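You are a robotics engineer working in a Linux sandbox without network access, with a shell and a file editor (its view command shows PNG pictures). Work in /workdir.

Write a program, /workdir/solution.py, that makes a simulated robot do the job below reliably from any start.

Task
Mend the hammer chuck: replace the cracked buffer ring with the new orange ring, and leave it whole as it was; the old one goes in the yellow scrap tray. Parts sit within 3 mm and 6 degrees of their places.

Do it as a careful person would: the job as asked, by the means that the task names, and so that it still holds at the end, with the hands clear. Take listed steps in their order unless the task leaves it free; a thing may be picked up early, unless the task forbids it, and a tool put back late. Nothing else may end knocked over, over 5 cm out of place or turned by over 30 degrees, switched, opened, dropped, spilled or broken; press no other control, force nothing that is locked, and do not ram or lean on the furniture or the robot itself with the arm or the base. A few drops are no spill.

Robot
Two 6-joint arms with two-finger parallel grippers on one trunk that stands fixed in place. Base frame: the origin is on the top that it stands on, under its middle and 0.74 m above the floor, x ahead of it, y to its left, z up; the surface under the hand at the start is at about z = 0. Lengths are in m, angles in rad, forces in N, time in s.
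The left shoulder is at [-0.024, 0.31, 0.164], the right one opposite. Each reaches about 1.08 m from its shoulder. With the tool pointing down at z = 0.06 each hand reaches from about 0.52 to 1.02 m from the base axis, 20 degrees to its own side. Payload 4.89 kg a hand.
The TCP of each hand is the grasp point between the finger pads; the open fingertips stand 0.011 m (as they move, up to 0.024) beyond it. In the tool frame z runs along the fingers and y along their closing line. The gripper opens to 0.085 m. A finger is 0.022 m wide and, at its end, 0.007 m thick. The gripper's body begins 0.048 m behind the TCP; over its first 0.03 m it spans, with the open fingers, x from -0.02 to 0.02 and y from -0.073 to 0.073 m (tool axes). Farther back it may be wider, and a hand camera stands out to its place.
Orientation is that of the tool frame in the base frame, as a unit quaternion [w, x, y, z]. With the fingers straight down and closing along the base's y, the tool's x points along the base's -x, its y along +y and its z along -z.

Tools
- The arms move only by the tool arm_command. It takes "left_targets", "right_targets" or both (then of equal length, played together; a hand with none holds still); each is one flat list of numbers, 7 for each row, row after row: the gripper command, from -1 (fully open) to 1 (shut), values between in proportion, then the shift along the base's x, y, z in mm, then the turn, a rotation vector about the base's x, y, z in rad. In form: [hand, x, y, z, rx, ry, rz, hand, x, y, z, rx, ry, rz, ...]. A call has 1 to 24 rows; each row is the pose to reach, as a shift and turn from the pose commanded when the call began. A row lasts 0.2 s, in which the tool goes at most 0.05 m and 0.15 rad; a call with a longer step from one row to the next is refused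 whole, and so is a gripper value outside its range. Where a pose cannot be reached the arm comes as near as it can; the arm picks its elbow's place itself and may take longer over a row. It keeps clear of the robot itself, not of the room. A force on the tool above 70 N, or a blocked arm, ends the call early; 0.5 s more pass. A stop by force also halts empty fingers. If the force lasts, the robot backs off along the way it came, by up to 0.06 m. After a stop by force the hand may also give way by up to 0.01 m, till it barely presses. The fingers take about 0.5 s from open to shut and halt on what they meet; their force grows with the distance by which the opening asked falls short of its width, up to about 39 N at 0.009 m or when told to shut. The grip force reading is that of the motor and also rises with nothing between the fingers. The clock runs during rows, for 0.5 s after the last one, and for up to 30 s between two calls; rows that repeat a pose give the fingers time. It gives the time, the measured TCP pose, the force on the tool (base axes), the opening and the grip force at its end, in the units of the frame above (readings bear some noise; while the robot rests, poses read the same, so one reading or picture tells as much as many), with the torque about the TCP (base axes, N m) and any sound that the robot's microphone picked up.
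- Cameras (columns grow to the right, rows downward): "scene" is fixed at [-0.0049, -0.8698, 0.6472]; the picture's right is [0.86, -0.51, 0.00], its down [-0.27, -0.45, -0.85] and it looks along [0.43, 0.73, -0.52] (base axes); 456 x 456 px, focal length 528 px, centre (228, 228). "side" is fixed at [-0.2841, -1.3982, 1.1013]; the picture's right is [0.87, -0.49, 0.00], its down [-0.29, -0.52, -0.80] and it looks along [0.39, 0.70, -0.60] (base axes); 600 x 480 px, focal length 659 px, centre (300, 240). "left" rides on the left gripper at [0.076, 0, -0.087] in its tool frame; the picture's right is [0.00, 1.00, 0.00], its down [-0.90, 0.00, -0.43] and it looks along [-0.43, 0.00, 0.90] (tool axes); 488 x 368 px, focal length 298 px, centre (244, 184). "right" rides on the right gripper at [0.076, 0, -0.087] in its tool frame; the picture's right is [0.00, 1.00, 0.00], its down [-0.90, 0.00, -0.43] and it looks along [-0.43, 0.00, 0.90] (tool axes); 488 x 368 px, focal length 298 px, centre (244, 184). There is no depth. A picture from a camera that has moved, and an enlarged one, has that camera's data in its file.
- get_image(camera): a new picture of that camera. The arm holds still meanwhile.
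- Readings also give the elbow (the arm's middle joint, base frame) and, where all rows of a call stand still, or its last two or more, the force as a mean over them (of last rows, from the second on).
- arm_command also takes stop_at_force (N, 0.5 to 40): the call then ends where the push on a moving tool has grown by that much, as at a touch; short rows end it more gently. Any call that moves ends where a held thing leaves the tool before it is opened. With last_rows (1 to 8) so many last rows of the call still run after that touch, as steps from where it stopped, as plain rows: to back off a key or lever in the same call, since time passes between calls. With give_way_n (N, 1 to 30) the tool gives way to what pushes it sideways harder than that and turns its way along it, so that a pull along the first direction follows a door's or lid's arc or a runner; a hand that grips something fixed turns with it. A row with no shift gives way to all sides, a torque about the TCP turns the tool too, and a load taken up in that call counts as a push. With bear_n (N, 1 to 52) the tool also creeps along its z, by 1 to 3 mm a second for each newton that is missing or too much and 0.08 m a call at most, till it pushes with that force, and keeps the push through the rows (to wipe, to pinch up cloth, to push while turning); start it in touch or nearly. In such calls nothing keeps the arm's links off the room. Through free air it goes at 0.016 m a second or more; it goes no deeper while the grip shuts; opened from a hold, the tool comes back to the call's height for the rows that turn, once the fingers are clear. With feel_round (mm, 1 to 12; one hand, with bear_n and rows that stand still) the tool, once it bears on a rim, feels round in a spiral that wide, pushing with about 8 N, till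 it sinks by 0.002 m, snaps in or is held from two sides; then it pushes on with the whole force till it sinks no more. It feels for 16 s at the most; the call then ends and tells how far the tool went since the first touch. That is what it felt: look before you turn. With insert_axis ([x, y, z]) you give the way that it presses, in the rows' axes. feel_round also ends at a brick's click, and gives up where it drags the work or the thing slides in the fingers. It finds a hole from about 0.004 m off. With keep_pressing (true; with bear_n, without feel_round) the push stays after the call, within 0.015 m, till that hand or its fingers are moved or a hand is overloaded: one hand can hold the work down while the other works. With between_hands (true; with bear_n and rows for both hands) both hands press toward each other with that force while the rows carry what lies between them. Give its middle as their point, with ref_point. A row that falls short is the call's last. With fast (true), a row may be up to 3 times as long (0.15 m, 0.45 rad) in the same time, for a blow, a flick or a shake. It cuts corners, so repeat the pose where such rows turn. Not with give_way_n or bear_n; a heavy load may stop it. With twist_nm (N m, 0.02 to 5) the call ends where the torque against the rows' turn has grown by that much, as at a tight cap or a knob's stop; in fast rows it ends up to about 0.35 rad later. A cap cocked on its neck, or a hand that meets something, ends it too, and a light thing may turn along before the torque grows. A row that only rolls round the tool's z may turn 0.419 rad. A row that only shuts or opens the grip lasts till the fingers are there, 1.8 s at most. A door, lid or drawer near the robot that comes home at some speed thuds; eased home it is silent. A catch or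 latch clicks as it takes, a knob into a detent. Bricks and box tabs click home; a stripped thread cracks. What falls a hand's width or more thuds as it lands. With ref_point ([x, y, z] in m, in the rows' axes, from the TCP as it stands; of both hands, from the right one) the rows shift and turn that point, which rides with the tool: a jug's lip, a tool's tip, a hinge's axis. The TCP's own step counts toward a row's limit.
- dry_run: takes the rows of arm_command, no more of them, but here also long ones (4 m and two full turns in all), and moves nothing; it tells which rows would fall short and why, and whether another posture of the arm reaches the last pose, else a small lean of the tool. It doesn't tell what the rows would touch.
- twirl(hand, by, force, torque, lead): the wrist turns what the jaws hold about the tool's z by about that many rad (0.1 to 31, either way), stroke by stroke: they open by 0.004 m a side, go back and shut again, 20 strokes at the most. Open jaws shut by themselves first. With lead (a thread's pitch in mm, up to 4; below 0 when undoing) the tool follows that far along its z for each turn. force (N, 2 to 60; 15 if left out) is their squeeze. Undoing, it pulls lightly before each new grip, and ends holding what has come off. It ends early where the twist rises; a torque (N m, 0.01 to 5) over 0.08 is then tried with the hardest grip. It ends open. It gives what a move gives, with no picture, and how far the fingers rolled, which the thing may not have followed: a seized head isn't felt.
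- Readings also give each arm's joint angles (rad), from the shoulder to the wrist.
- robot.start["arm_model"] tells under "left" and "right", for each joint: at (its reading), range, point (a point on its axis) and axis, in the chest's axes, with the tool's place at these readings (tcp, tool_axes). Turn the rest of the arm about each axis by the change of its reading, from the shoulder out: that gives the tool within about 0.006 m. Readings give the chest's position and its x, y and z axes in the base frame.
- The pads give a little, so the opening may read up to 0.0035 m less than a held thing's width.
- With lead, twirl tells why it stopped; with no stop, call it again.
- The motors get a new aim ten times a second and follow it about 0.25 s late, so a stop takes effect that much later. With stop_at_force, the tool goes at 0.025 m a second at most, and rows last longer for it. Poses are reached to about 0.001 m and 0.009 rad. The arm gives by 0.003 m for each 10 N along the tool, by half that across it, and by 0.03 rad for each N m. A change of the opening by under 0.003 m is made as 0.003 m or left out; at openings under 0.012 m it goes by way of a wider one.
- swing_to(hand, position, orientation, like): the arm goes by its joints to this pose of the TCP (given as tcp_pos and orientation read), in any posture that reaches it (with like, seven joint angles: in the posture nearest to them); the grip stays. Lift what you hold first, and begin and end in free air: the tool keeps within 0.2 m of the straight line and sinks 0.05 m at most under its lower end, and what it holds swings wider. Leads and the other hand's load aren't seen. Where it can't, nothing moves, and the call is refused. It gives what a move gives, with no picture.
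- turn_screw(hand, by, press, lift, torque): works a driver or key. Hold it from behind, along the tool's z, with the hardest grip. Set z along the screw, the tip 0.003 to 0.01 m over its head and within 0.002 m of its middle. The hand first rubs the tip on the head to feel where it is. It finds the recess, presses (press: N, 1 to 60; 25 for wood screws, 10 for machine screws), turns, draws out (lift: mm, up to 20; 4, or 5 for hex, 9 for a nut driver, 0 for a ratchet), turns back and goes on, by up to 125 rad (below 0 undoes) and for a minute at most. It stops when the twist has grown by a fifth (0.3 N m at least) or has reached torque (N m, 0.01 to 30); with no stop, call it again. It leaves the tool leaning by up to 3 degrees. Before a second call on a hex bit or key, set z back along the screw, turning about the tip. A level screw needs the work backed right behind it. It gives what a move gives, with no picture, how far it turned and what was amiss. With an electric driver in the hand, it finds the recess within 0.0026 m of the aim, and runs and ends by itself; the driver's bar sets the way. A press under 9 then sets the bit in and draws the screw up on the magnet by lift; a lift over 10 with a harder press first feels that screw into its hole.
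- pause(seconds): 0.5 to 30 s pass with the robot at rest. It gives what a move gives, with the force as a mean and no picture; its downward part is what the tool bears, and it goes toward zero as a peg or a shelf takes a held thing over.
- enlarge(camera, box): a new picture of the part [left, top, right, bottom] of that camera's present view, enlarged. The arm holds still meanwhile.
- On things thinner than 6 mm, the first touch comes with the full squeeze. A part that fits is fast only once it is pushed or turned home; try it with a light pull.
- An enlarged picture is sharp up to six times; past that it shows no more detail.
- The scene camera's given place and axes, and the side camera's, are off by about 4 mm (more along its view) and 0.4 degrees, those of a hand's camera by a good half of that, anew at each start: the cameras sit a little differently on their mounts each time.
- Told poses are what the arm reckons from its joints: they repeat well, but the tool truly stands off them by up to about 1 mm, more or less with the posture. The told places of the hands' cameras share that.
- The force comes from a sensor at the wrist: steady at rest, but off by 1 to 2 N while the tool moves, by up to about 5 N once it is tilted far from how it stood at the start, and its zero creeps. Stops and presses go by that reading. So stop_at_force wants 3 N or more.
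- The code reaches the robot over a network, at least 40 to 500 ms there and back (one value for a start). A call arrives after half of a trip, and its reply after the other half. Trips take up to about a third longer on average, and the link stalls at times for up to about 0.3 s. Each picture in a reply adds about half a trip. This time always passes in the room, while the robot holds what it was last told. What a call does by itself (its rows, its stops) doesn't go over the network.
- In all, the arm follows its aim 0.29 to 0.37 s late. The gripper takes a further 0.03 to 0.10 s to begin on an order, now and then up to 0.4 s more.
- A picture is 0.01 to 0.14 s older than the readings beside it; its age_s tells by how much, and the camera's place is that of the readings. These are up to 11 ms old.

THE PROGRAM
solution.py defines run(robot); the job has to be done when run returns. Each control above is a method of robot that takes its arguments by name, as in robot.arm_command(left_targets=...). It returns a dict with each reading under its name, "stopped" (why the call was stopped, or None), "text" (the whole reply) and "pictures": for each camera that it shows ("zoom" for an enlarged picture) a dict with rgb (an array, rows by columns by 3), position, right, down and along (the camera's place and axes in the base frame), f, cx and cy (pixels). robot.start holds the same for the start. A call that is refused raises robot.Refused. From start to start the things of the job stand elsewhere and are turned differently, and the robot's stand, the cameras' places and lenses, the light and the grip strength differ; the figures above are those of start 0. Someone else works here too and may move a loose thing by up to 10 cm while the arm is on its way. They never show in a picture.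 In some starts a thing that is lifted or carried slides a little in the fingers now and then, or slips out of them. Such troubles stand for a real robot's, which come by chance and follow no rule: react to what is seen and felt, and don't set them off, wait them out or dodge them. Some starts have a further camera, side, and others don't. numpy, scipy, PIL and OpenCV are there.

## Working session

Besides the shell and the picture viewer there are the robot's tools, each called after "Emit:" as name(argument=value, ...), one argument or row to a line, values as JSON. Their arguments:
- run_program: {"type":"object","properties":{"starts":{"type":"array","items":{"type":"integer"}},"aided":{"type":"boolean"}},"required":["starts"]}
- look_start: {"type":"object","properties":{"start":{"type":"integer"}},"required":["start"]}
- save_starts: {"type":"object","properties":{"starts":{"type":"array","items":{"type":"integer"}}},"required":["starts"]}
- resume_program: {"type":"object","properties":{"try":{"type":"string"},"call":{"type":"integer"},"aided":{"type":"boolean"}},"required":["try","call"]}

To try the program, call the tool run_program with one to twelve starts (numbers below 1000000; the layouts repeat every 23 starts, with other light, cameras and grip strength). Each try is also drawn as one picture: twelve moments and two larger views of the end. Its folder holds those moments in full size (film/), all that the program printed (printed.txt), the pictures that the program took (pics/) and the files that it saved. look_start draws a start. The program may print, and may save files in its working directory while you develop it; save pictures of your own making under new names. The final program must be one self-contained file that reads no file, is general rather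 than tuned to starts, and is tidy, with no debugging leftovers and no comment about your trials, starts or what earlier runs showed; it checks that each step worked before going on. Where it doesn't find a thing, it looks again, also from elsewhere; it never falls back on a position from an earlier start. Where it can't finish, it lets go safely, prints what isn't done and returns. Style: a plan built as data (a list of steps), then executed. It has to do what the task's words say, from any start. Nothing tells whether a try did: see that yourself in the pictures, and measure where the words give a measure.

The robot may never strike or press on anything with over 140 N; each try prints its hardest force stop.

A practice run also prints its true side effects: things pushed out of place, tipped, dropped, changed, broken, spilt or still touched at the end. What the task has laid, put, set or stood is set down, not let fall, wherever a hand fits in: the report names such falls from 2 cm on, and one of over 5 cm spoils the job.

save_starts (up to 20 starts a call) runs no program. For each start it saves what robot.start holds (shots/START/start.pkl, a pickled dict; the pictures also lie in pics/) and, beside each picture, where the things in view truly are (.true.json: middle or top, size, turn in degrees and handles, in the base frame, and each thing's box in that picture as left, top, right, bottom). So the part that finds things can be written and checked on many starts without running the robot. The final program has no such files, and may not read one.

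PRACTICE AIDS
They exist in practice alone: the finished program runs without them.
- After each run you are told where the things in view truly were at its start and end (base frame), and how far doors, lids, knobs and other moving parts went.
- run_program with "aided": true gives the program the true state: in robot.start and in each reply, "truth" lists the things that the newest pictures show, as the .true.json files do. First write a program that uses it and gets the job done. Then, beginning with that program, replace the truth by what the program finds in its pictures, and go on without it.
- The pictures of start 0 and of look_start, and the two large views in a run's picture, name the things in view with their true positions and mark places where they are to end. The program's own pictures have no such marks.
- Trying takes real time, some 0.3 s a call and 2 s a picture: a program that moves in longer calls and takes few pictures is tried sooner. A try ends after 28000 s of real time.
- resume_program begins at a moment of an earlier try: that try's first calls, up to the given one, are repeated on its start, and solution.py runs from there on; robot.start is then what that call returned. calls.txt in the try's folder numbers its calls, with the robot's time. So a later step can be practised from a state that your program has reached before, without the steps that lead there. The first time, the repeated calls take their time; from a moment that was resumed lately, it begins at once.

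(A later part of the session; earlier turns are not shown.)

Emit:
run_program(
  starts=[109,110,111,112,113,114,115,116,117,118,119,120],
)

```text
start 109: the program ran to its end; ended at 444 s after 322 calls; force stops 0; side effects: none; picture: runs/076_start109/film.png
truly, at the start (base frame, m): hammer nose barrel middle [0.407, -0.355, 0.064], turned -123.0 degrees; orange ring middle [0.295, -0.233, 0.007], turned -47.0 degrees; grey grip sleeve middle [0.407, -0.355, 0.083], turned -123.0 degrees; black dust cap middle [0.407, -0.355, 0.12], turned -123.0 degrees; scrap tray top [0.255, -0.417, 0.004], turned 163.0 degrees; short bronze ring gear middle [0.416, -0.6, 0.007], turned -90.0 degrees; tall black ring gear middle [0.326, -0.6, 0.01], turned -90.0 degrees; gearbox end cover middle [0.503, -0.6, 0.008], turned -90.0 degrees; gearbox housing middle [0.336, -0.72, 0.038], turned -90.0 degrees; yellow scrap tray middle [0.255, -0.417, 0.015], turned 163.0 degrees; large ball bearing middle [0.426, -0.73, 0.005], turned -90.0 degrees; upper drill shell middle [0.392, 0.118, 0.012], turned -90.0 degrees; hammer chuck leaflet middle [0.628, -0.141, 0.133], turned -91.0 degrees; drill battery middle [0.259, 0.165, 0.024], turned -90.0 degrees; grey terminal block middle [0.491, 0.215, 0.015], turned -90.0 degrees; mixer gearbox leaflet middle [0.648, -0.845, 0.133], turned -90.0 degrees
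truly, at the end (base frame, m): hammer nose barrel middle [0.408, -0.355, 0.064], turned -123.0 degrees; orange ring middle [0.408, -0.355, 0.069], turned -50.0 degrees; grey grip sleeve middle [0.408, -0.356, 0.083], turned -124.0 degrees; black dust cap middle [0.408, -0.355, 0.12], turned -124.0 degrees; cracked buffer ring middle [0.256, -0.418, 0.011], turned -81.0 degrees; scrap tray top [0.255, -0.417, 0.004], turned 163.0 degrees; yellow scrap tray middle [0.255, -0.417, 0.015], turned 163.0 degrees; hammer chuck leaflet middle [0.628, -0.141, 0.133], turned -91.0 degrees; short bronze ring gear middle [0.416, -0.6, 0.007], turned -90.0 degrees; tall black ring gear middle [0.326, -0.6, 0.01], turned -90.0 degrees; gearbox end cover middle [0.503, -0.6, 0.008], turned -90.0 degrees
The chuck is mended and the cracked ring lies in the scrap tray.

start 110: the program ran to its end; ended at 476 s after 321 calls; force stops 0; side effects: none; picture: runs/076_start110/film.png
truly, at the start (base frame, m): hammer nose barrel middle [0.332, -0.213, 0.064], turned -110.0 degrees; orange ring middle [0.243, -0.375, 0.007], turned -72.0 degrees; grey grip sleeve middle [0.332, -0.213, 0.083], turned -110.0 degrees; black dust cap middle [0.332, -0.213, 0.12], turned -110.0 degrees; scrap tray top [0.383, -0.361, 0.004], turned 25.0 degrees; tall black ring gear middle [0.326, -0.6, 0.01], turned -90.0 degrees; short bronze ring gear middle [0.416, -0.6, 0.007], turned -90.0 degrees; upper drill shell middle [0.392, 0.118, 0.012], turned -90.0 degrees; yellow scrap tray middle [0.383, -0.361, 0.015], turned 25.0 degrees; hammer chuck leaflet middle [0.603, -0.202, 0.133], turned -97.0 degrees; gearbox end cover middle [0.503, -0.6, 0.008], turned -90.0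 degrees; gearbox housing middle [0.336, -0.72, 0.038], turned -90.0 degrees; drill battery middle [0.259, 0.165, 0.024], turned -90.0 degrees; large ball bearing middle [0.426, -0.73, 0.005], turned -90.0 degrees; grey terminal block middle [0.491, 0.215, 0.015], turned -90.0 degrees
truly, at the end (base frame, m): hammer nose barrel middle [0.332, -0.213, 0.064], turned -110.0 degrees; orange ring middle [0.332, -0.213, 0.069], turned -67.0 degrees; grey grip sleeve middle [0.332, -0.213, 0.083], turned -110.0 degrees; black dust cap middle [0.332, -0.213, 0.12], turned -113.0 degrees; cracked buffer ring middle [0.385, -0.362, 0.011], turned 153.0 degrees; scrap tray top [0.383, -0.361, 0.004], turned 25.0 degrees; yellow scrap tray middle [0.383, -0.361, 0.015], turned 25.0 degrees; hammer chuck leaflet middle [0.603, -0.202, 0.133], turned -97.0 degrees
The chuck is mended and the cracked ring lies in the scrap tray.

start 111: the program ran to its end; ended at 517 s after 338 calls; force stops 0; side effects: none; picture: runs/076_start111/film.png
truly, at the start (base frame, m): hammer nose barrel middle [0.305, -0.387, 0.064], turned -72.0 degrees; orange ring middle [0.42, -0.334, 0.007], turned 70.0 degrees; grey grip sleeve middle [0.305, -0.387, 0.083], turned -72.0 degrees; black dust cap middle [0.305, -0.387, 0.12], turned -72.0 degrees; scrap tray top [0.471, -0.52, 0.004], turned -90.0 degrees; upper drill shell middle [0.392, -0.032, 0.012], turned -90.0 degrees; grey terminal block middle [0.491, 0.065, 0.015], turned -90.0 degrees; green control board middle [0.491, 0.125, 0.016], turned -90.0 degrees; hammer chuck leaflet middle [0.637, -0.402, 0.133], turned -88.0 degrees; yellow scrap tray middle [0.471, -0.52, 0.015], turned -90.0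 degrees; drill battery middle [0.259, 0.015, 0.024], turned -90.0 degrees; cordless drill leaflet middle [0.637, 0.195, 0.133], turned -90.0 degrees; blue capacitor middle [0.491, 0.18, 0.015], turned -90.0 degrees; lower drill shell middle [0.337, 0.166, 0.018], turned -90.0 degrees; gearbox end cover middle [0.503, -0.75, 0.008], turned -90.0 degrees; short bronze ring gear middle [0.416, -0.75, 0.007], turned -90.0 degrees
truly, at the end (base frame, m): hammer nose barrel middle [0.305, -0.386, 0.064], turned -72.0 degrees; orange ring middle [0.304, -0.386, 0.069], turned 69.0 degrees; grey grip sleeve middle [0.304, -0.387, 0.083], turned -72.0 degrees; black dust cap middle [0.305, -0.386, 0.12], turned -70.0 degrees; cracked buffer ring middle [0.472, -0.52, 0.011], turned -115.0 degrees; scrap tray top [0.471, -0.52, 0.004], turned -90.0 degrees; drill motor middle [0.494, 0.26, 0.018], turned -90.0 degrees; cordless drill leaflet middle [0.637, 0.195, 0.133], turned -90.0 degrees; blue capacitor middle [0.491, 0.18, 0.015], turned -90.0 degrees; lower drill shell middle [0.337, 0.166, 0.018], turned -90.0 degrees; green control board middle [0.491, 0.125, 0.016], turned -90.0 degrees; yellow scrap tray middle [0.471, -0.52, 0.015], turned -90.0 degrees; grey terminal block middle [0.491, 0.065, 0.015], turned -90.0 degrees; trigger switch middle [0.251, 0.388, 0.016], turned -90.0 degrees; hammer chuck leaflet middle [0.637, -0.402, 0.133], turned -88.0 degrees; drill battery middle [0.259, 0.015, 0.024], turned -90.0 degrees
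dust cap: it is not seen between the fingers
The chuck is mended and the cracked ring lies in the scrap tray.

start 112: the program ran to its end; ended at 628 s after 341 calls; force stops 0; side effects: none; picture: runs/076_start112/film.png
truly, at the start (base frame, m): hammer nose barrel middle [0.433, -0.182, 0.064], turned -116.0 degrees; orange ring middle [0.227, -0.353, 0.007], turned -141.0 degrees; grey grip sleeve middle [0.433, -0.182, 0.083], turned -116.0 degrees; black dust cap middle [0.433, -0.182, 0.12], turned -116.0 degrees; scrap tray top [0.471, -0.37, 0.004], turned -90.0 degrees; upper drill shell middle [0.392, 0.118, 0.012], turned -90.0 degrees; hammer chuck leaflet middle [0.64, -0.23, 0.133], turned -90.0 degrees; short bronze ring gear middle [0.416, -0.6, 0.007], turned -90.0 degrees; tall black ring gear middle [0.326, -0.6, 0.01], turned -90.0 degrees; yellow scrap tray middle [0.471, -0.37, 0.015], turned -90.0 degrees; gearbox end cover middle [0.503, -0.6, 0.008], turned -90.0 degrees; grey terminal block middle [0.491, 0.215, 0.015], turned -90.0 degrees; gearbox housing middle [0.336, -0.72, 0.038], turned -90.0 degrees; drill battery middle [0.259, 0.165, 0.024], turned -90.0 degrees; large ball bearing middle [0.426, -0.73, 0.005], turned -90.0 degrees; green control board middle [0.491, 0.275, 0.016], turned -90.0 degrees
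truly, at the end (base frame, m): hammer nose barrel middle [0.433, -0.182, 0.064], turned -116.0 degrees; orange ring middle [0.434, -0.183, 0.069], turned -141.0 degrees; grey grip sleeve middle [0.433, -0.182, 0.083], turned -116.0 degrees; black dust cap middle [0.433, -0.182, 0.12], turned -115.0 degrees; cracked buffer ring middle [0.469, -0.369, 0.011], turned 6.0 degrees; scrap tray top [0.472, -0.37, 0.004], turned -90.0 degrees; hammer chuck leaflet middle [0.64, -0.23, 0.133], turned -90.0 degrees; yellow scrap tray middle [0.472, -0.37, 0.015], turned -90.0 degrees; upper drill shell middle [0.392, 0.118, 0.012], turned -90.0 degrees
orange ring: it slipped out of the fingers
The chuck is mended and the cracked ring lies in the scrap tray.

start 113: the program ran to its end; ended at 620 s after 359 calls; force stops 0; side effects: none; picture: runs/076_start113/film.png
truly, at the start (base frame, m): hammer nose barrel middle [0.334, -0.184, 0.064], turned -137.0 degrees; orange ring middle [0.258, -0.422, 0.007], turned -131.0 degrees; grey grip sleeve middle [0.334, -0.184, 0.083], turned -137.0 degrees; black dust cap middle [0.334, -0.184, 0.12], turned -137.0 degrees; scrap tray top [0.375, -0.337, 0.004], turned 12.0 degrees; tall black ring gear middle [0.326, -0.6, 0.01], turned -90.0 degrees; short bronze ring gear middle [0.416, -0.6, 0.007], turned -90.0 degrees; yellow scrap tray middle [0.375, -0.337, 0.015], turned 12.0 degrees; gearbox end cover middle [0.503, -0.6, 0.008], turned -90.0 degrees; upper drill shell middle [0.392, 0.118, 0.012], turned -90.0 degrees; hammer chuck leaflet middle [0.578, -0.189, 0.133], turned -92.0 degrees; gearbox housing middle [0.336, -0.72, 0.038], turned -90.0 degrees; large ball bearing middle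 [0.426, -0.73, 0.005], turned -90.0 degrees; drill battery middle [0.259, 0.165, 0.024], turned -90.0 degrees; grey terminal block middle [0.491, 0.215, 0.015], turned -90.0 degrees
truly, at the end (base frame, m): hammer nose barrel middle [0.334, -0.184, 0.064], turned -137.0 degrees; orange ring middle [0.334, -0.184, 0.069], turned -129.0 degrees; grey grip sleeve middle [0.334, -0.183, 0.083], turned -136.0 degrees; black dust cap middle [0.334, -0.184, 0.12], turned -137.0 degrees; cracked buffer ring middle [0.377, -0.342, 0.011], turned 154.0 degrees; scrap tray top [0.375, -0.337, 0.004], turned 12.0 degrees; hammer chuck leaflet middle [0.578, -0.189, 0.133], turned -92.0 degrees; yellow scrap tray middle [0.375, -0.337, 0.015], turned 12.0 degrees; upper drill shell middle [0.392, 0.118, 0.012], turned -90.0 degrees
cracked ring: it is not seen between the fingers
stop ring: the fingers did not close on it
The chuck is mended and the cracked ring lies in the scrap tray.

start 114: the program ran to its end; ended at 477 s after 324 calls; force stops 0; side effects: none; picture: runs/076_start114/film.png
truly, at the start (base frame, m): hammer nose barrel middle [0.425, -0.115, 0.064], turned -108.0 degrees; orange ring middle [0.265, -0.407, 0.007], turned 33.0 degrees; grey grip sleeve middle [0.425, -0.115, 0.083], turned -108.0 degrees; black dust cap middle [0.425, -0.115, 0.12], turned -108.0 degrees; scrap tray top [0.428, -0.333, 0.004], turned 147.0 degrees; gearbox end cover middle [0.503, -0.6, 0.008], turned -90.0 degrees; short bronze ring gear middle [0.416, -0.6, 0.007], turned -90.0 degrees; yellow scrap tray middle [0.428, -0.333, 0.015], turned 147.0 degrees; hammer chuck leaflet middle [0.629, -0.247, 0.133], turned -87.0 degrees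; upper drill shell middle [0.392, 0.118, 0.012], turned -90.0 degrees; tall black ring gear middle [0.326, -0.6, 0.01], turned -90.0 degrees; drill battery middle [0.259, 0.165, 0.024], turned -90.0 degrees; large ball bearing middle [0.426, -0.73, 0.005], turned -90.0 degrees; gearbox housing middle [0.336, -0.72, 0.038], turned -90.0 degrees; grey terminal block middle [0.491, 0.215, 0.015], turned -90.0 degrees
truly, at the end (base frame, m): hammer nose barrel middle [0.425, -0.115, 0.064], turned -108.0 degrees; orange ring middle [0.426, -0.115, 0.069], turned 37.0 degrees; grey grip sleeve middle [0.425, -0.115, 0.083], turned -109.0 degrees; black dust cap middle [0.425, -0.115, 0.12], turned -109.0 degrees; cracked buffer ring middle [0.429, -0.332, 0.011], turned -144.0 degrees; scrap tray top [0.429, -0.333, 0.004], turned 147.0 degrees; hammer chuck leaflet middle [0.629, -0.247, 0.133], turned -87.0 degrees; upper drill shell middle [0.392, 0.118, 0.012], turned -90.0 degrees; yellow scrap tray middle [0.429, -0.333, 0.015], turned 147.0 degrees; drill battery middle [0.259, 0.165, 0.024], turned -90.0 degrees
The chuck is mended and the cracked ring lies in the scrap tray.

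start 115: the program ran to its end; ended at 506 s after 317 calls; force stops 0; side effects: none; picture: runs/076_start115/film.png
truly, at the start (base frame, m): hammer nose barrel middle [0.394, -0.145, 0.064], turned -63.0 degrees; orange ring middle [0.321, -0.308, 0.007], turned 14.0 degrees; grey grip sleeve middle [0.394, -0.145, 0.083], turned -63.0 degrees; black dust cap middle [0.394, -0.145, 0.12], turned -63.0 degrees; scrap tray top [0.471, -0.37, 0.004], turned -90.0 degrees; yellow scrap tray middle [0.471, -0.37, 0.015], turned -90.0 degrees; gearbox end cover middle [0.503, -0.6, 0.008], turned -90.0 degrees; short bronze ring gear middle [0.416, -0.6, 0.007], turned -90.0 degrees; tall black ring gear middle [0.326, -0.6, 0.01], turned -90.0 degrees; hammer chuck leaflet middle [0.64, -0.2, 0.133], turned -93.0 degrees; upper drill shell middle [0.392, 0.118, 0.012], turned -90.0 degrees; large ball bearing middle [0.426, -0.73, 0.005], turned -90.0 degrees; gearbox housing middle [0.336, -0.72, 0.038], turned -90.0 degrees; drill battery middle [0.259, 0.165, 0.024], turned -90.0 degrees
truly, at the end (base frame, m): hammer nose barrel middle [0.394, -0.145, 0.064], turned -63.0 degrees; orange ring middle [0.394, -0.145, 0.069], turned 8.0 degrees; grey grip sleeve middle [0.394, -0.145, 0.083], turned -63.0 degrees; black dust cap middle [0.394, -0.145, 0.12], turned -63.0 degrees; cracked buffer ring middle [0.47, -0.37, 0.011], turned -79.0 degrees; scrap tray top [0.471, -0.37, 0.004], turned -90.0 degrees; hammer chuck leaflet middle [0.64, -0.2, 0.133], turned -93.0 degrees; green control board middle [0.491, 0.275, 0.016], turned -90.0 degrees; grey terminal block middle [0.491, 0.215, 0.015], turned -90.0 degrees; lower drill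 shell middle [0.337, 0.316, 0.018], turned -90.0 degrees; cordless drill leaflet middle [0.637, 0.345, 0.133], turned -90.0 degrees; blue capacitor middle [0.491, 0.33, 0.015], turned -90.0 degrees; upper drill shell middle [0.392, 0.118, 0.012], turned -90.0 degrees; drill battery middle [0.259, 0.165, 0.024], turned -90.0 degrees; yellow scrap tray middle [0.471, -0.37, 0.015], turned -90.0 degrees
The chuck is mended and the cracked ring lies in the scrap tray.

start 116: the program ran to its end; ended at 536 s after 388 calls; force stops 0; side effects: none; picture: runs/076_start116/film.png
truly, at the start (base frame, m): hammer nose barrel middle [0.205, -0.333, 0.064], turned -35.0 degrees; orange ring middle [0.399, -0.225, 0.007], turned 86.0 degrees; grey grip sleeve middle [0.205, -0.333, 0.083], turned -35.0 degrees; black dust cap middle [0.205, -0.333, 0.12], turned -35.0 degrees; scrap tray top [0.471, -0.37, 0.004], turned -90.0 degrees; hammer chuck leaflet middle [0.629, -0.239, 0.133], turned -90.0 degrees; tall black ring gear middle [0.326, -0.6, 0.01], turned -90.0 degrees; gearbox housing middle [0.336, -0.72, 0.038], turned -90.0 degrees; upper drill shell middle [0.392, 0.118, 0.012], turned -90.0 degrees; short bronze ring gear middle [0.416, -0.6, 0.007], turned -90.0 degrees; grey terminal block middle [0.491, 0.215, 0.015], turned -90.0 degrees; large ball bearing middle [0.426, -0.73, 0.005], turned -90.0 degrees; green control board middle [0.491, 0.275, 0.016], turned -90.0 degrees; cordless drill leaflet middle [0.637, 0.345, 0.133], turned -90.0 degrees
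truly, at the end (base frame, m): hammer nose barrel middle [0.205, -0.333, 0.064], turned -35.0 degrees; orange ring middle [0.206, -0.333, 0.069], turned 52.0 degrees; grey grip sleeve middle [0.205, -0.333, 0.083], turned 24.0 degrees; black dust cap middle [0.205, -0.333, 0.12], turned -96.0 degrees; cracked buffer ring middle [0.472, -0.369, 0.011], turned -11.0 degrees; scrap tray top [0.467, -0.371, 0.004], turned -90.0 degrees; tall black ring gear middle [0.326, -0.6, 0.01], turned -90.0 degrees; gearbox housing middle [0.336, -0.72, 0.038], turned -90.0 degrees; short bronze ring gear middle [0.416, -0.6, 0.007], turned -90.0 degrees; yellow scrap tray middle [0.467, -0.371, 0.015], turned -90.0 degrees
cracked ring: it is not seen between the fingers
cracked ring: the cracked ring is not where it was
cracked ring: the cracked ring is not where it was
cracked ring: the cracked ring is not where it was
The chuck is mended and the cracked ring lies in the scrap tray.

start 117: the program ran to its end; ended at 514 s after 376 calls; force stops 0; side effects: none; picture: runs/076_start117/film.png
truly, at the start (base frame, m): hammer nose barrel middle [0.417, -0.155, 0.064], turned -93.0 degrees; orange ring middle [0.347, -0.302, 0.007], turned 60.0 degrees; grey grip sleeve middle [0.417, -0.155, 0.083], turned -93.0 degrees; black dust cap middle [0.417, -0.155, 0.12], turned -93.0 degrees; scrap tray top [0.471, -0.37, 0.004], turned -90.0 degrees; yellow scrap tray middle [0.471, -0.37, 0.015], turned -90.0 degrees; short bronze ring gear middle [0.416, -0.6, 0.007], turned -90.0 degrees; tall black ring gear middle [0.326, -0.6, 0.01], turned -90.0 degrees; gearbox end cover middle [0.503, -0.6, 0.008], turned -90.0 degrees; gearbox housing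 middle [0.336, -0.72, 0.038], turned -90.0 degrees; large ball bearing middle [0.426, -0.73, 0.005], turned -90.0 degrees; upper drill shell middle [0.392, 0.118, 0.012], turned -90.0 degrees; hammer chuck leaflet middle [0.638, -0.232, 0.133], turned -91.0 degrees; drill battery middle [0.259, 0.165, 0.024], turned -90.0 degrees
truly, at the end (base frame, m): hammer nose barrel middle [0.417, -0.155, 0.064], turned -93.0 degrees; orange ring middle [0.417, -0.155, 0.069], turned 63.0 degrees; grey grip sleeve middle [0.417, -0.155, 0.083], turned -93.0 degrees; black dust cap middle [0.417, -0.155, 0.12], turned -95.0 degrees; cracked buffer ring middle [0.466, -0.372, 0.011], turned 128.0 degrees; scrap tray top [0.471, -0.37, 0.004], turned -90.0 degrees; hammer chuck leaflet middle [0.638, -0.232, 0.133], turned -91.0 degrees; green control board middle [0.491, 0.275, 0.016], turned -90.0 degrees; grey terminal block middle [0.491, 0.215, 0.015], turned -90.0 degrees; lower drill shell middle [0.337, 0.316, 0.018], turned -90.0 degrees; cordless drill leaflet middle [0.637, 0.345, 0.133], turned -90.0 degrees; blue capacitor middle [0.491, 0.33, 0.015], turned -90.0 degrees; upper drill shell middle [0.392, 0.118, 0.012], turned -90.0 degrees; drill battery middle [0.259, 0.165, 0.024], turned -90.0 degrees; drill motor middle [0.494, 0.41, 0.018], turned -90.0 degrees; yellow scrap tray middle [0.471, -0.37, 0.015], turned -90.0 degrees
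cracked ring: it is not seen between the fingers
cracked ring: the cracked ring could not be measured at rest
The chuck is mended and the cracked ring lies in the scrap tray.

start 118: the program ran to its end; ended at 470 s after 335 calls; force stops 0; side effects: none; picture: runs/076_start118/film.png
truly, at the start (base frame, m): hammer nose barrel middle [0.381, -0.355, 0.064], turned -127.0 degrees; orange ring middle [0.36, -0.529, 0.007], turned -161.0 degrees; grey grip sleeve middle [0.381, -0.355, 0.083], turned -127.0 degrees; black dust cap middle [0.381, -0.355, 0.12], turned -127.0 degrees; scrap tray top [0.169, -0.598, 0.004], turned -174.0 degrees; hammer chuck leaflet middle [0.628, -0.346, 0.133], turned -90.0 degrees; upper drill shell middle [0.392, -0.082, 0.012], turned -90.0 degrees; drill battery middle [0.259, -0.035, 0.024], turned -90.0 degrees; grey terminal block middle [0.491, 0.015, 0.015], turned -90.0 degrees; lower drill shell middle [0.337, 0.116, 0.018], turned -90.0 degrees; green control board middle [0.491, 0.075, 0.016], turned -90.0 degrees; gearbox end cover middle [0.503, -0.8, 0.008], turned -90.0 degrees; short bronze ring gear middle [0.416, -0.8, 0.007], turned -90.0 degrees; blue capacitor middle [0.491, 0.13, 0.015], turned -90.0 degrees; cordless drill leaflet middle [0.637, 0.145, 0.133], turned -90.0 degrees; tall black ring gear middle [0.326, -0.8, 0.01], turned -90.0 degrees
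truly, at the end (base frame, m): hammer nose barrel middle [0.38, -0.355, 0.064], turned -127.0 degrees; orange ring middle [0.38, -0.355, 0.069], turned -158.0 degrees; grey grip sleeve middle [0.38, -0.355, 0.083], turned -128.0 degrees; black dust cap middle [0.38, -0.355, 0.12], turned -127.0 degrees; cracked buffer ring middle [0.167, -0.598, 0.011], turned 148.0 degrees; scrap tray top [0.169, -0.599, 0.004], turned -174.0 degrees; hammer chuck leaflet middle [0.628, -0.346, 0.133], turned -90.0 degrees; drill motor middle [0.494, 0.21, 0.018], turned -90.0 degrees; cordless drill leaflet middle [0.637, 0.145, 0.133], turned -90.0 degrees; blue capacitor middle [0.491, 0.13, 0.015], turned -90.0 degrees; lower drill shell middle [0.337, 0.116, 0.018], turned -90.0 degrees; green control board middle [0.491, 0.075, 0.016], turned -90.0 degrees; upper drill shell middle [0.392, -0.082, 0.012], turned -90.0 degrees; grey terminal block middle [0.491, 0.015, 0.015], turned -90.0 degrees
grip sleeve: it slipped out of the fingers
stop ring: it slipped out of the fingers
The chuck is mended and the cracked ring lies in the scrap tray.

start 119: the program ran to its end; ended at 491 s after 364 calls; force stops 0; side effects: none; picture: runs/076_start119/film.png
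truly, at the start (base frame, m): hammer nose barrel middle [0.291, -0.41, 0.064], turned -87.0 degrees; orange ring middle [0.293, -0.28, 0.007], turned -45.0 degrees; grey grip sleeve middle [0.291, -0.41, 0.083], turned -87.0 degrees; black dust cap middle [0.291, -0.41, 0.12], turned -87.0 degrees; scrap tray top [0.421, -0.47, 0.004], turned -90.0 degrees; tall black ring gear middle [0.276, -0.7, 0.01], turned -90.0 degrees; gearbox housing middle [0.286, -0.82, 0.038], turned -90.0 degrees; short bronze ring gear middle [0.366, -0.7, 0.007], turned -90.0 degrees; large ball bearing middle [0.376, -0.83, 0.005], turned -90.0 degrees; upper drill shell middle [0.342, 0.018, 0.012], turned -90.0 degrees; grey terminal block middle [0.441, 0.115, 0.015], turned -90.0 degrees; gearbox end cover middle [0.453, -0.7, 0.008], turned -90.0 degrees; cordless drill leaflet middle [0.587, 0.245, 0.133], turned -90.0 degrees; green control board middle [0.441, 0.175, 0.016], turned -90.0 degrees
truly, at the end (base frame, m): hammer nose barrel middle [0.292, -0.41, 0.064], turned -87.0 degrees; orange ring middle [0.291, -0.41, 0.069], turned -120.0 degrees; grey grip sleeve middle [0.292, -0.41, 0.083], turned -86.0 degrees; black dust cap middle [0.292, -0.41, 0.12], turned 5.0 degrees; cracked buffer ring middle [0.421, -0.467, 0.011], turned -162.0 degrees; scrap tray top [0.421, -0.47, 0.004], turned -90.0 degrees; tall black ring gear middle [0.276, -0.7, 0.01], turned -90.0 degrees; gearbox housing middle [0.286, -0.82, 0.038], turned -90.0 degrees; short bronze ring gear middle [0.366, -0.7, 0.007], turned -90.0 degrees; yellow scrap tray middle [0.421, -0.47, 0.015], turned -90.0 degrees; large ball bearing middle [0.376, -0.83, 0.005], turned -90.0 degrees; hammer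 chuck leaflet middle [0.586, -0.348, 0.133], turned -88.0 degrees
dust cap: neither hand can get to it
cracked ring: it is not seen between the fingers
orange ring: it slipped out of the fingers
The chuck is mended and the cracked ring lies in the scrap tray.

start 120: the program ran to its end; ended at 549 s after 377 calls; force stops 0; side effects: none; picture: runs/076_start120/film.png
truly, at the start (base frame, m): hammer nose barrel middle [0.429, -0.356, 0.064], turned -142.0 degrees; orange ring middle [0.261, -0.429, 0.007], turned 131.0 degrees; grey grip sleeve middle [0.429, -0.356, 0.083], turned -142.0 degrees; black dust cap middle [0.429, -0.356, 0.12], turned -142.0 degrees; scrap tray top [0.471, -0.52, 0.004], turned -90.0 degrees; upper drill shell middle [0.392, -0.032, 0.012], turned -90.0 degrees; drill battery middle [0.259, 0.015, 0.024], turned -90.0 degrees; grey terminal block middle [0.491, 0.065, 0.015], turned -90.0 degrees; green control board middle [0.491, 0.125, 0.016], turned -90.0 degrees; lower drill shell middle [0.337, 0.166, 0.018], turned -90.0 degrees; blue capacitor middle [0.491, 0.18, 0.015], turned -90.0 degrees; yellow scrap tray middle [0.471, -0.52, 0.015], turned -90.0 degrees; hammer chuck leaflet middle [0.643, -0.387, 0.133], turned -89.0 degrees; cordless drill leaflet middle [0.637, 0.195, 0.133], turned -90.0 degrees; gearbox end cover middle [0.503, -0.75, 0.008], turned -90.0 degrees; short bronze ring gear middle [0.416, -0.75, 0.007], turned -90.0 degrees
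truly, at the end (base frame, m): hammer nose barrel middle [0.429, -0.356, 0.064], turned -142.0 degrees; orange ring middle [0.429, -0.356, 0.069], turned 129.0 degrees; bronze stop ring middle [0.429, -0.356, 0.081], turned -142.0 degrees; grey grip sleeve middle [0.429, -0.356, 0.083], turned -142.0 degrees; black dust cap middle [0.429, -0.356, 0.12], turned -142.0 degrees; cracked buffer ring middle [0.472, -0.52, 0.011], turned 173.0 degrees; scrap tray top [0.471, -0.52, 0.004], turned -90.0 degrees; hammer chuck leaflet middle [0.643, -0.387, 0.133], turned -89.0 degrees; drill motor middle [0.494, 0.26, 0.018], turned -90.0 degrees; cordless drill leaflet middle [0.637, 0.195, 0.133], turned -90.0 degrees; blue capacitor middle [0.491, 0.18, 0.015], turned -90.0 degrees; yellow scrap tray middle [0.471, -0.52, 0.015], turned -90.0 degrees; lower drill shell middle [0.337, 0.166, 0.018], turned -90.0 degrees; green control board middle [0.491, 0.125, 0.016], turned -90.0 degrees; grey terminal block middle [0.491, 0.065, 0.015], turned -90.0 degrees; trigger switch middle [0.251, 0.388, 0.016], turned -90.0 degrees
dust cap: it slipped out of the fingers
The chuck is mended and the cracked ring lies in the scrap tray.
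```

```bash
cd /workdir && cat sheet_hand.py; ls runs/076_start113; sed -n 120,150p runs/076_start113/calls.txt | tr '\n' ';'; ls runs/076_start113/pics | grep png | sed -n 60,110p | tr '\n' ' '; cat runs/076_start113/pics/100_*.json 2>/dev/null | head -30
```

```text
import sys, glob, json, numpy as np
from PIL import Image, ImageDraw
run, lo, hi = sys.argv[1], float(sys.argv[2]), float(sys.argv[3])
fs = sorted(f for f in glob.glob(f'runs/{run}/pics/*.png') if f.endswith(('right.png','left.png')))
print(len(fs), open(fs[5][:-4]+'.json').read()[:400])
fs = fs[int(lo*len(fs)):int(hi*len(fs))]
W,H=183,138
cols=8
sheet=Image.new('RGB',(cols*W,((len(fs)+cols-1)//cols)*H))
for i,f in enumerate(fs):
    im=Image.open(f).convert('RGB').resize((W,H))
    ImageDraw.Draw(im).text((2,2),f.split('/')[-1][:-4],fill=(0,255,0))
    sheet.paste(im,((i%cols)*W,(i//cols)*H))
sheet.save('sheet_hand.png')
print(len(fs))
calls.txt
film
film.png
pics
printed.txt
solution.py
120 216.1 s arm_command;121 220.7 s arm_command;122 222.1 s arm_command;123 222.4 s get_image;124 222.9 s enlarge;125 225.4 s arm_command;126 225.8 s dry_run;127 228.4 s arm_command;128 228.7 s get_image;129 229.2 s enlarge;130 230.9 s arm_command;131 236.4 s arm_command;132 238.2 s arm_command;133 239.6 s arm_command;134 245.0 s arm_command;135 246.5 s arm_command;136 248.2 s arm_command;137 249.8 s arm_command;138 250.2 s get_image;139 250.7 s enlarge;140 251.7 s enlarge;141 255.0 s arm_command;142 255.3 s get_image;143 255.8 s enlarge;144 256.9 s enlarge;145 260.3 s arm_command;146 262.3 s arm_command;147 262.6 s get_image;148 263.1 s enlarge;149 264.4 s dry_run;150 269.9 s arm_command;168_zoom.png 169_zoom.png 171_left.png 172_zoom.png 173_zoom.png 176_left.png 177_zoom.png 182_left.png 183_zoom.png 188_left.png 189_zoom.png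 198_left.png 199_zoom.png 201_left.png 202_zoom.png 205_left.png 206_zoom.png 209_left.png 210_zoom.png 217_left.png 218_zoom.png 220_left.png 221_zoom.png 225_left.png 226_zoom.png 229_left.png 230_zoom.png 233_left.png 234_zoom.png 240_left.png 241_zoom.png 242_left.png 243_zoom.png 247_left.png 248_zoom.png 249_left.png 250_zoom.png 257_left.png 258_zoom.png 261_left.png 262_zoom.png 264_left.png 265_zoom.png 270_left.png 271_zoom.png 276_left.png 277_zoom.png 279_left.png 280_zoom.png 287_left.png 288_zoom.png 
```

```bash
cd /workdir && cat > sheet_cracked.py <<'EOF'
import sys,glob,re,json
from PIL import Image, ImageDraw
rows=[]
for run in sys.argv[1:]:
    calls=[l.split() for l in open(f'runs/{run}/calls.txt')]
    calls=[c for c in calls if c and c[0].isdigit()]
    kinds=[c[-1] for c in calls]
    # first place with get_image, enlarge, enlarge, arm_command, get_image, enlarge, enlarge
    pat=['get_image','enlarge','enlarge','arm_command','get_image','enlarge','enlarge']
    idx=[i for i in range(90,len(kinds)-7) if kinds[i:i+7]==pat]
    fs=sorted(glob.glob(f'runs/{run}/pics/*.png'))
    hand=[f for f in fs if f.endswith(('left.png','right.png'))]
    print(run,idx)
    for i in idx[:1]:
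        n=int(calls[i][0])
        nums=[int(f.split('/')[-1][:3]) for f in hand]
        # picture numbers skip dry runs
        m=n-sum(k=='dry_run' for k in kinds[:i])*0
        k=min(range(len(nums)),key=lambda j:abs(nums[j]-m))
        rows.append((run,hand[k-2:k+5]))
W,H=220,166
sheet=Image.new('RGB',(7*W,len(rows)*H))
for r,(run,fs) in enumerate(rows):
    for c,f in enumerate(fs):
        im=Image.open(f).convert('RGB').resize((W,H)); ImageDraw.Draw(im).text((2,2),run[-3:]+' '+f.split('/')[-1][:-4],fill=(0,255,0)); sheet.paste(im,(c*W,r*H))
sheet.save('m.png')
EOF
python3 sheet_cracked.py 076_start113 076_start116 076_start117 076_start119
```

```text
076_start113 [137]
076_start116 [128]
076_start117 [138]
076_start119 [134]
```

View /workdir/m.png

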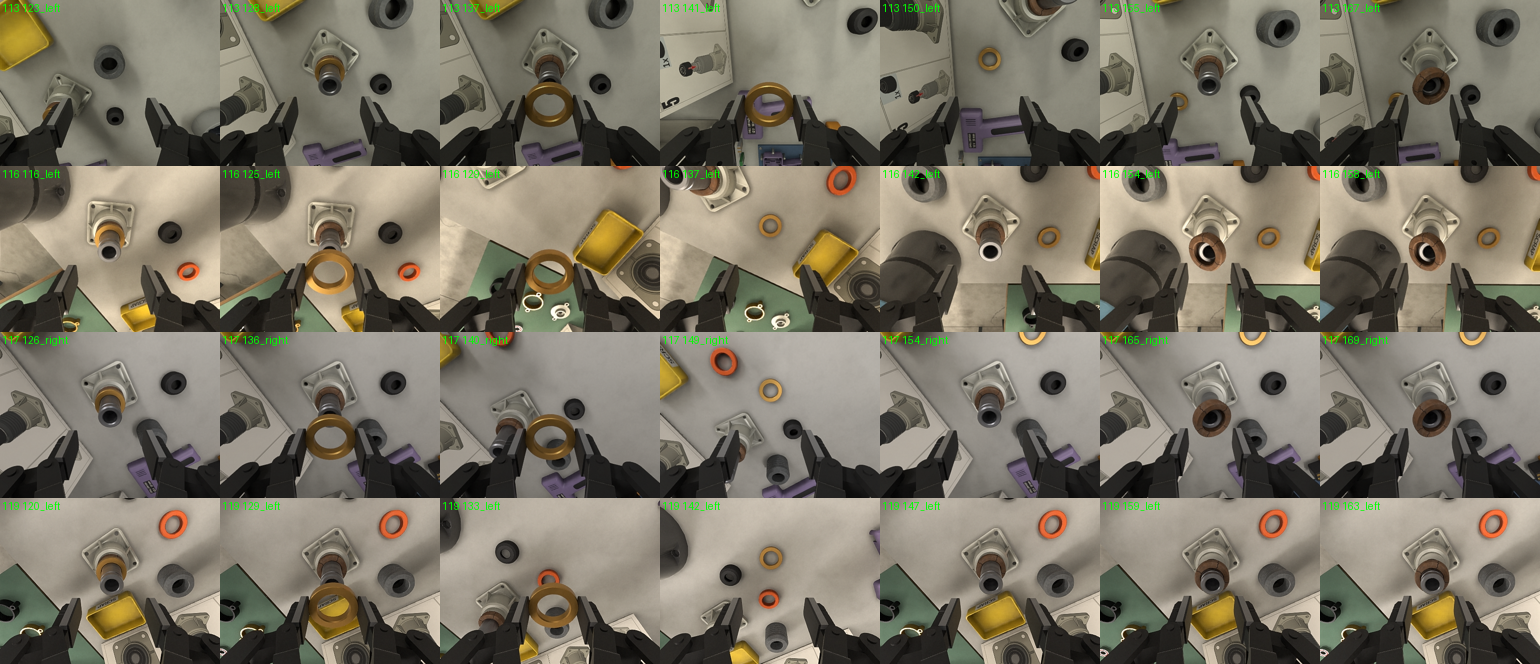

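```bash
cd /workdir && for s in 113:155 116:142 117:154 119:147; do r=${s%:*}; n=${s#*:}; echo == $r; ls runs/076_start$r/pics | grep png | awk -F_ -v n=$n '$1+0>=n-1 && $1+0<=n+18' | tr '\n' ' '; echo; awk -v n=$n '$1+0>=n-32 && $1+0<=n+4' runs/076_start$r/calls.txt | sed 's/arm_command/A/; s/get_image/G/; s/enlarge/E/; s/dry_run/D/; s/ s / /' | tr '\n' ';'; echo; done; cat src/b_arm.py
```

```text
== 113
155_left.png 156_zoom.png 167_left.png 168_zoom.png 169_zoom.png 171_left.png 172_zoom.png 173_zoom.png 
123 222.4 G;124 222.9 E;125 225.4 A;126 225.8 D;127 228.4 A;128 228.7 G;129 229.2 E;130 230.9 A;131 236.4 A;132 238.2 A;133 239.6 A;134 245.0 A;135 246.5 A;136 248.2 A;137 249.8 A;138 250.2 G;139 250.7 E;140 251.7 E;141 255.0 A;142 255.3 G;143 255.8 E;144 256.9 E;145 260.3 A;146 262.3 A;147 262.6 G;148 263.1 E;149 264.4 D;150 269.9 A;151 271.3 A;152 271.7 G;153 272.2 E;154 274.9 A;155 275.3 D;156 278.3 A;157 278.7 G;158 279.2 E;159 281.3 A;
== 116
142_left.png 143_zoom.png 154_left.png 155_zoom.png 156_zoom.png 158_left.png 159_zoom.png 160_zoom.png 
110 170.4 A;111 175.6 A;112 177.5 A;113 181.9 A;114 182.0 G;115 182.2 E;116 184.0 A;117 184.3 D;118 186.7 A;119 186.8 G;120 187.0 E;121 188.4 A;122 193.7 A;123 195.2 A;124 200.4 A;125 202.4 A;126 204.0 A;127 205.2 A;128 206.5 A;129 206.6 G;130 206.8 E;131 207.5 E;132 210.5 A;133 210.6 G;134 210.7 E;135 211.4 E;136 214.9 A;137 216.7 A;138 216.8 G;139 216.9 E;140 219.2 A;141 219.4 D;142 223.5 A;143 223.6 G;144 223.8 E;145 225.8 A;146 225.9 G;
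== 117
154_right.png 155_zoom.png 165_right.png 166_zoom.png 167_zoom.png 169_right.png 170_zoom.png 171_zoom.png 
122 180.3 A;123 184.6 A;124 185.7 A;125 185.8 G;126 186.0 E;127 187.9 A;128 188.1 D;129 190.4 A;130 190.5 G;131 190.6 E;132 191.9 A;133 197.2 A;134 198.7 A;135 203.8 A;136 205.0 A;137 206.5 A;138 207.8 A;139 207.9 G;140 208.1 E;141 208.8 E;142 211.6 A;143 211.7 G;144 211.8 E;145 212.5 E;146 215.7 A;147 217.4 A;148 217.5 G;149 217.6 E;150 220.6 A;151 220.8 D;152 225.1 A;153 225.2 G;154 225.3 E;155 226.2 D;156 227.9 A;157 228.0 G;158 228.1 E;
== 119
147_left.png 148_zoom.png 159_left.png 160_zoom.png 161_zoom.png 163_left.png 164_zoom.png 165_zoom.png 
115 157.9 A;116 162.8 A;117 164.3 A;118 168.5 A;119 169.6 A;120 169.6 G;121 169.7 E;122 171.4 A;123 171.6 D;124 174.2 A;125 174.3 G;126 174.4 E;127 175.6 A;128 180.8 A;129 182.2 A;130 183.3 A;131 188.3 A;132 189.7 A;133 191.2 A;134 192.4 A;135 192.5 G;136 192.6 E;137 193.1 E;138 195.4 A;139 195.4 G;140 195.6 E;141 195.9 E;142 198.6 A;143 200.2 A;144 200.3 G;145 200.4 E;146 202.3 A;147 202.4 D;148 205.6 A;149 205.7 G;150 205.8 E;151 207.2 A;


class Bench:
    """A map of where the bench top has been seen to be bare."""

    CELL = 0.005

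    def __init__(self):
        x, y = np.meshgrid(np.arange(-0.12, 0.72, self.CELL), np.arange(-0.9, 0.4, self.CELL), indexing="ij")
        self.points = np.dstack([x, y, 0 * x])
        self.bare = np.zeros(x.shape, np.uint8)

    def plain_in(self, picture):
        tones = picture.tones - picture.bench
        slope = np.hypot(*np.gradient(cv2.GaussianBlur(tones[..., 2], (0, 0), 1.2)))
        chroma = np.abs(cv2.blur(tones[..., :2], (5, 5))).max(-1)
        plain = (chroma < 0.075) & (tones[..., 2] > -0.6) & (slope < 0.022)
        plain = cv2.erode(plain.astype(np.float32), np.ones((3, 3)))
        return (picture.sample(plain, self.points) > 0.9).astype(np.uint8)

    def note(self, picture):
        """Add the wide plain patches of a picture; narrow ones may be paper or a thing's face."""
        disc = cv2.getStructuringElement(cv2.MORPH_ELLIPSE, (13, 13))
        self.bare |= cv2.morphologyEx(self.plain_in(picture), cv2.MORPH_OPEN, disc, borderValue=0)

    def confirm(self, picture, spot, radius):
        """Whether a spot is still bare; the map takes the answer over."""
        inside = np.linalg.norm(self.points - spot, axis=-1) < radius
        still_bare = self.plain_in(picture)[inside].mean() > 0.97
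        self.bare[inside] = still_bare
        return still_bare

    def gap_to(self, posts):
        gap = np.full(self.bare.shape, np.inf)
        for x, y, radius, _ in posts:
            gap = np.minimum(gap, np.linalg.norm(self.points - [x, y, 0], axis=-1) - radius)
        return gap

    def room(self, posts):
        """For each cell, the distance to the nearest thing or unseen place."""
        return np.minimum(cv2.distanceTransform(self.bare, cv2.DIST_L2, 5) * self.CELL, self.gap_to(posts))

    def is_open(self, point, posts):
        """Whether the bench was bare at a point, with no known thing there."""
        near = np.linalg.norm((self.points - point)[..., :2], axis=-1) < self.CELL
        return bool(self.room(posts)[near].max(initial=0) > 0)

    def strangers(self, posts):
        """Posts for whatever else may stand on the bench: the wider a patch, the taller."""
        unknown = (self.bare == 0) & (self.gap_to(posts) > 0.02)
        tops = np.minimum(2 * cv2.distanceTransform(unknown.astype(np.uint8), cv2.DIST_L2, 5) * self.CELL, 0.15)
        cells = np.dstack([self.points[..., :2], np.full(tops.shape, 2 * self.CELL), tops])
        return cells[::3, ::3][unknown[::3, ::3]]


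# ---------------------------------------------------------------- the arms

DOWN = np.diag([-1.0, 1.0, -1.0])   # fingers straight down, hand camera on the robot's side
TRAVEL_HEIGHT = 0.19                # the TCP and any held part clear the chuck
SURVEY_HEIGHT = 0.33
BACK = 0.5                          # beyond this x, the leaflets and the wall may be near
WIDE_OPEN = 0.085
FINGER_REACH = 0.0215               # from the TCP to the fingertips, at the width of a ring
PAD = 0.0165                        # from the TCP to where the pads meet a part
LEAN_RANGE = (-0.55, 0.85)          # about the closing line; beyond it the camera or the wrist meets things


class Trouble(Exception):
    """A step went wrong in a way that another look and another attempt may put right."""

    weight = 0   # the attempts that it costs, besides its own


class Slipped(Trouble):
    """The held part has left the fingers."""


class Bumped(Trouble):
    """The hand touched something that it did not know of."""

    weight = 2


class Missing(Trouble):
    """A thing was looked for from everywhere in vain."""

    weight = 6


def attitude(yaw, lean=0.0, tilt=(0, 0, 0)):
    return turn(tilt) @ turn(UP * yaw) @ DOWN @ turn([0, lean, 0])


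def yaw_and_tilt(frame):
    tilt = swing(-UP, frame[:3, 2])
    level = turn(-tilt) @ frame[:3, :3] @ DOWN
    return np.arctan2(level[1, 0], level[0, 0]), tilt


def off_the_floor(tool, floor):
    """The tool pose, raised if need be so that no fingertip touches the floor."""
    tips = place(tool, np.array([[x, y, FINGER_REACH] for x in (-0.011, 0.011) for y in (-0.031, 0.031)]))
    return shifted(tool, UP * max(0, floor + 0.001 - tips[:, 2].min()))


def toppling(part, slant):
    """The cost of letting a part go at a slant: it rights itself, or falls on its side, or on its head."""
    safe = 0.75 * np.arctan2(part.radius, part.height / 2)
    return np.interp(abs(slant), (0, safe, safe + 0.1, 1.9, 2.0), (0, 6, 14, 14, 28))


def clearance(tools, opening, posts):
    """The least gap between the hand, at any of these poses, and posts (x, y, radius, top)."""
    half = opening / 2
    balls = np.array([(0, 0, -0.085, 0.04), (0, 0, -0.14, 0.045), (0, 0, -0.242, 0.06)] + [
        (x, side * y, z, radius) for side in (-1, 1) for x, y, z, radius in (
            (0, half + 0.001, 0.011, 0.01), (0, half + 0.008, -0.022, 0.016), (0, 0.05, -0.063, 0.024),
            (0.076, 0.012, -0.1, 0.028))])
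    centres = np.vstack([place(tool, balls[:, :3]) for tool in tools])[:, None]
    beside = np.linalg.norm(centres[..., :2] - posts[:, :2], axis=-1) - posts[:, 2]
    over = centres[..., 2] - posts[:, 3]
    gaps = np.hypot(np.maximum(beside, 0), np.maximum(over, 0)) + np.minimum(np.maximum(beside, over), 0)
    return (gaps - np.tile(balls[:, 3], len(tools))[:, None]).min(initial=1.0)


class Arm:
    WRIST, OFFSET, LINK = 0.242, 0.134, 0.1   # wrist behind the TCP, beside the arm's plane, last link
    SPAN = (0.17, 0.803)                      # from the shoulder to the end of the forearm
    PARKS = {"left": (-0.11, 0.4, 0.36), "right": (-2.8, 0.45, 0.4)}   # heading, radius, height

    def __init__(self, robot, side):
        self.robot, self.side, self.reading = robot, side, robot.start
        self.sign = 1 if side == "right" else -1
        self.shoulder = np.add(robot.start["chest position"], robot.start["arm_model"][side]["point"][0])
        self.opening = WIDE_OPEN
        self.heard_snap = False
        self.mount = None            # how the hand camera truly sits, once that is measured
        self.headings = (-2.9, 2.9)
        self.folded = abs(wrap(self.posture(self.tool)[0] - self.heading)) > 0.5   # reaches over its back

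    @property
    def tool(self):
        w, x, y, z = self.reading[f"{self.side}_orientation"]
        return pose(self.reading[f"{self.side}_tcp_pos"], Rotation.from_quat([x, y, z, w]).as_matrix())

    @property
    def heading(self):
        return self.sign * self.reading[f"{self.side}_joint angles"][0]

    @property
    def width(self):
        return self.reading[f"{self.side}_grip_width"]

    @property
    def force(self):
        return np.array(self.reading[f"{self.side}_force"])

    def housing(self):
        """A post for the shoulder housing, which stands out to one side, as it is when the arm is parked."""
        heading = self.heading if self.folded else self.posture(self.parking())[0]
        return *(self.shoulder + turn(UP * heading) @ [0, 0.14 * self.sign, 0])[:2], 0.07, 0.25

    def mind(self, chuck):
        """Keep the shoulder housing from sweeping over a chuck that stands close by."""
        x, y, _ = chuck - self.shoulder
        barred = np.arctan2(y, x) - self.sign * np.pi / 2
        if np.hypot(x, y) > 0.24:
            self.headings = (-2.9, 2.9)
        elif self.heading > barred:
            self.headings = (min(barred + 0.9, self.heading), 2.9)
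        else:
            self.headings = (-2.9, max(barred - 0.9, self.heading))

    def posture(self, frame):
        """Heading of the arm's plane, end of the forearm from the shoulder, and the wrist's radius."""
        wrist = frame[:3, 3] - self.WRIST * frame[:3, 2] - self.shoulder
        radius = np.hypot(*wrist[:2])
        heading = np.arctan2(wrist[1], wrist[0]) - self.sign * np.arcsin(self.OFFSET / max(radius, self.OFFSET))
        across = np.array([-np.sin(heading), np.cos(heading), 0])
        end = wrist - self.sign * self.OFFSET * across - self.LINK * unit(np.cross(frame[:3, 2], across))
        return heading, end, radius

    def reaches(self, frame):
        heading, end, radius = self.posture(frame)
        return (not self.folded and radius > 0.21 and end[2] > 0 and self.SPAN[0] < np.linalg.norm(end) < self.SPAN[1]
                and self.headings[0] <= heading <= self.headings[1]
                and abs(wrap(yaw_and_tilt(frame)[0] - heading)) < 2.8)

    def over(self, frame, height=TRAVEL_HEIGHT):
        """The upright pose at a height over this one, or as near to it as the arm reaches."""
        out = (frame[:3, 3] - self.shoulder) * [1, 1, 0]
        farthest = np.hypot(self.OFFSET, self.LINK + np.sqrt(
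            (self.SPAN[1] - 0.002) ** 2 - (height + self.WRIST - self.shoulder[2]) ** 2))
        position = self.shoulder + unit(out) * np.clip(np.linalg.norm(out), 0.23, farthest)
        return pose([*position[:2], height], attitude(yaw_and_tilt(frame)[0]))

    def arc(self, start, goal, step):
        """Poses from start to goal, round the shoulder and without winding the wrist up."""
        def polar(frame):
            x, y, _ = frame[:3, 3] - self.shoulder
            heading, (yaw, tilt) = self.posture(frame)[0], yaw_and_tilt(frame)
            return np.array([np.arctan2(y, x), np.hypot(x, y), frame[2, 3], heading + wrap(yaw - heading), *tilt])

        first, last = polar(start), polar(goal)
        change = last - first
        length = np.linalg.norm(change[:3] * [max(first[1], last[1]), 1, 1])
        count = int(max(length / step, (abs(change[3]) + np.linalg.norm(change[4:])) / 0.12)) + 1
        return [pose([*(self.shoulder[:2] + radius * np.array([np.cos(bearing), np.sin(bearing)])), z],
                     attitude(yaw, tilt=tilt))
                for bearing, radius, z, yaw, *tilt in np.linspace(first, last, count + 1)[1:]]

    def route(self, goal):
        """Up, across at a safe height, and down to the goal."""
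        height = max(goal[2, 3], TRAVEL_HEIGHT)
        corners = [self.tool, self.over(self.tool, max(self.tool[2, 3], height)), self.over(goal, height), goal]
        return [frame for ends in zip(corners, corners[1:]) for frame in self.arc(*ends, 0.03)]

    def rows(self, frames):
        start, hand = self.tool, np.clip(1 - 2 * self.opening / WIDE_OPEN, -1, 1)
        values, twist = [], np.zeros(3)
        for frame in frames:
            short = Rotation.from_matrix(frame[:3, :3] @ start[:3, :3].T).as_rotvec()
            twist = min(short, short - 2 * np.pi * unit(short), key=lambda way: np.linalg.norm(way - twist))
            values += [hand, *(1000 * (frame[:3, 3] - start[:3, 3])), *twist]
        return {f"{self.side}_targets": [float(value) for value in values]}

    def can_go(self, goal, then=()):
        """Whether the robot itself finds the way to a goal, and the poses after it, within reach."""
        route = self.route(goal)
        frames = route[::-(len(route) // 16 + 1)][::-1] + list(then)
        try:
            return "fall short" not in self.robot.dry_run(**self.rows(frames))["text"]
        except self.robot.Refused:
            return False

    def follow(self, frames, **options):
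        """Move through the poses; tells whether a touch ended the move."""
        for first in range(0, len(frames), 22):
            leg = frames[first:first + 22]
            try:
                self.reading = self.robot.arm_command(**self.rows(leg + leg[-1:]), **options)
            except self.robot.Refused as refusal:
                raise Trouble(f"the move was refused: {refusal}") from refusal
            self.heard_snap |= any(line.startswith("heard") and "snap" in line
                                   for line in self.reading["text"].splitlines())
            reason = self.reading["stopped"]
            if reason and "left the tool" in reason:
                raise Slipped("it slipped out of the fingers")
            if reason and ("feel_round" in options or "stop_at_force" in options and "force" in reason):
                return True
            if reason:
                raise Trouble(reason)
        return False

    def glide(self, goal, step=0.015):
        self.follow(self.arc(self.tool, goal, step))

    def feel(self, goal, force, step=0.004):
        """Move slowly; tells whether a touch of this force came before the goal."""
        step = max(step, np.linalg.norm(goal[:3, 3] - self.tool[:3, 3]) / 20)
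        return self.follow(self.arc(self.tool, goal, step), stop_at_force=force)

    def travel(self, goal):
        """Take the route to a goal. At the back of the bench the hand feels its way, and turns back from a touch."""
        route = self.route(goal)
        far = [index for index, frame in enumerate(route) if frame[0, 3] > BACK] or [len(route)]
        self.follow(route[:far[0]])
        entry = self.tool
        if self.follow(route[far[0]:far[-1] + 1], stop_at_force=10):
            self.glide(entry)
            raise Bumped("the hand met something on its way")
        self.follow(route[far[-1] + 1:])
        if np.linalg.norm(self.tool[:3, 3] - goal[:3, 3]) > 0.01:
            raise Trouble(f"the {self.side} arm fell short")

    def rise(self, height=TRAVEL_HEIGHT):
        """Straight up for as far as the arm reaches, then upright to this height."""
        lifts = np.arange(height - self.tool[2, 3], 0, -0.01)
        lifted = [frame for frame in (shifted(self.tool, UP * lift) for lift in lifts) if self.reaches(frame)]
        for goal in lifted[:1] + [self.over(self.tool, max(height, self.tool[2, 3]))]:
            if not np.allclose(goal, self.tool, atol=0.005):
                self.glide(goal, 0.01)

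    def jaws(self, opening):
        self.opening = opening
        with suppress(Slipped):   # a soft part that gives way can read as a lost one
            self.follow([self.tool] * 2)

    def parking(self):
        """The pose in which the arm is out of the other's way: turned aside, or else stretched up and back."""
        heading, radius, height = self.PARKS[self.side]
        if not self.headings[0] <= heading <= self.headings[1]:
            heading, radius, height = np.mean(self.headings), 0.23, 0.7
        bearing = heading + self.sign * np.arcsin(self.OFFSET / radius)
        return at_height(pose(self.shoulder + turn(UP * bearing) @ [radius, 0, 0], attitude(bearing)), height)

    def park(self):
        if not self.folded:
            self.travel(self.parking())
```

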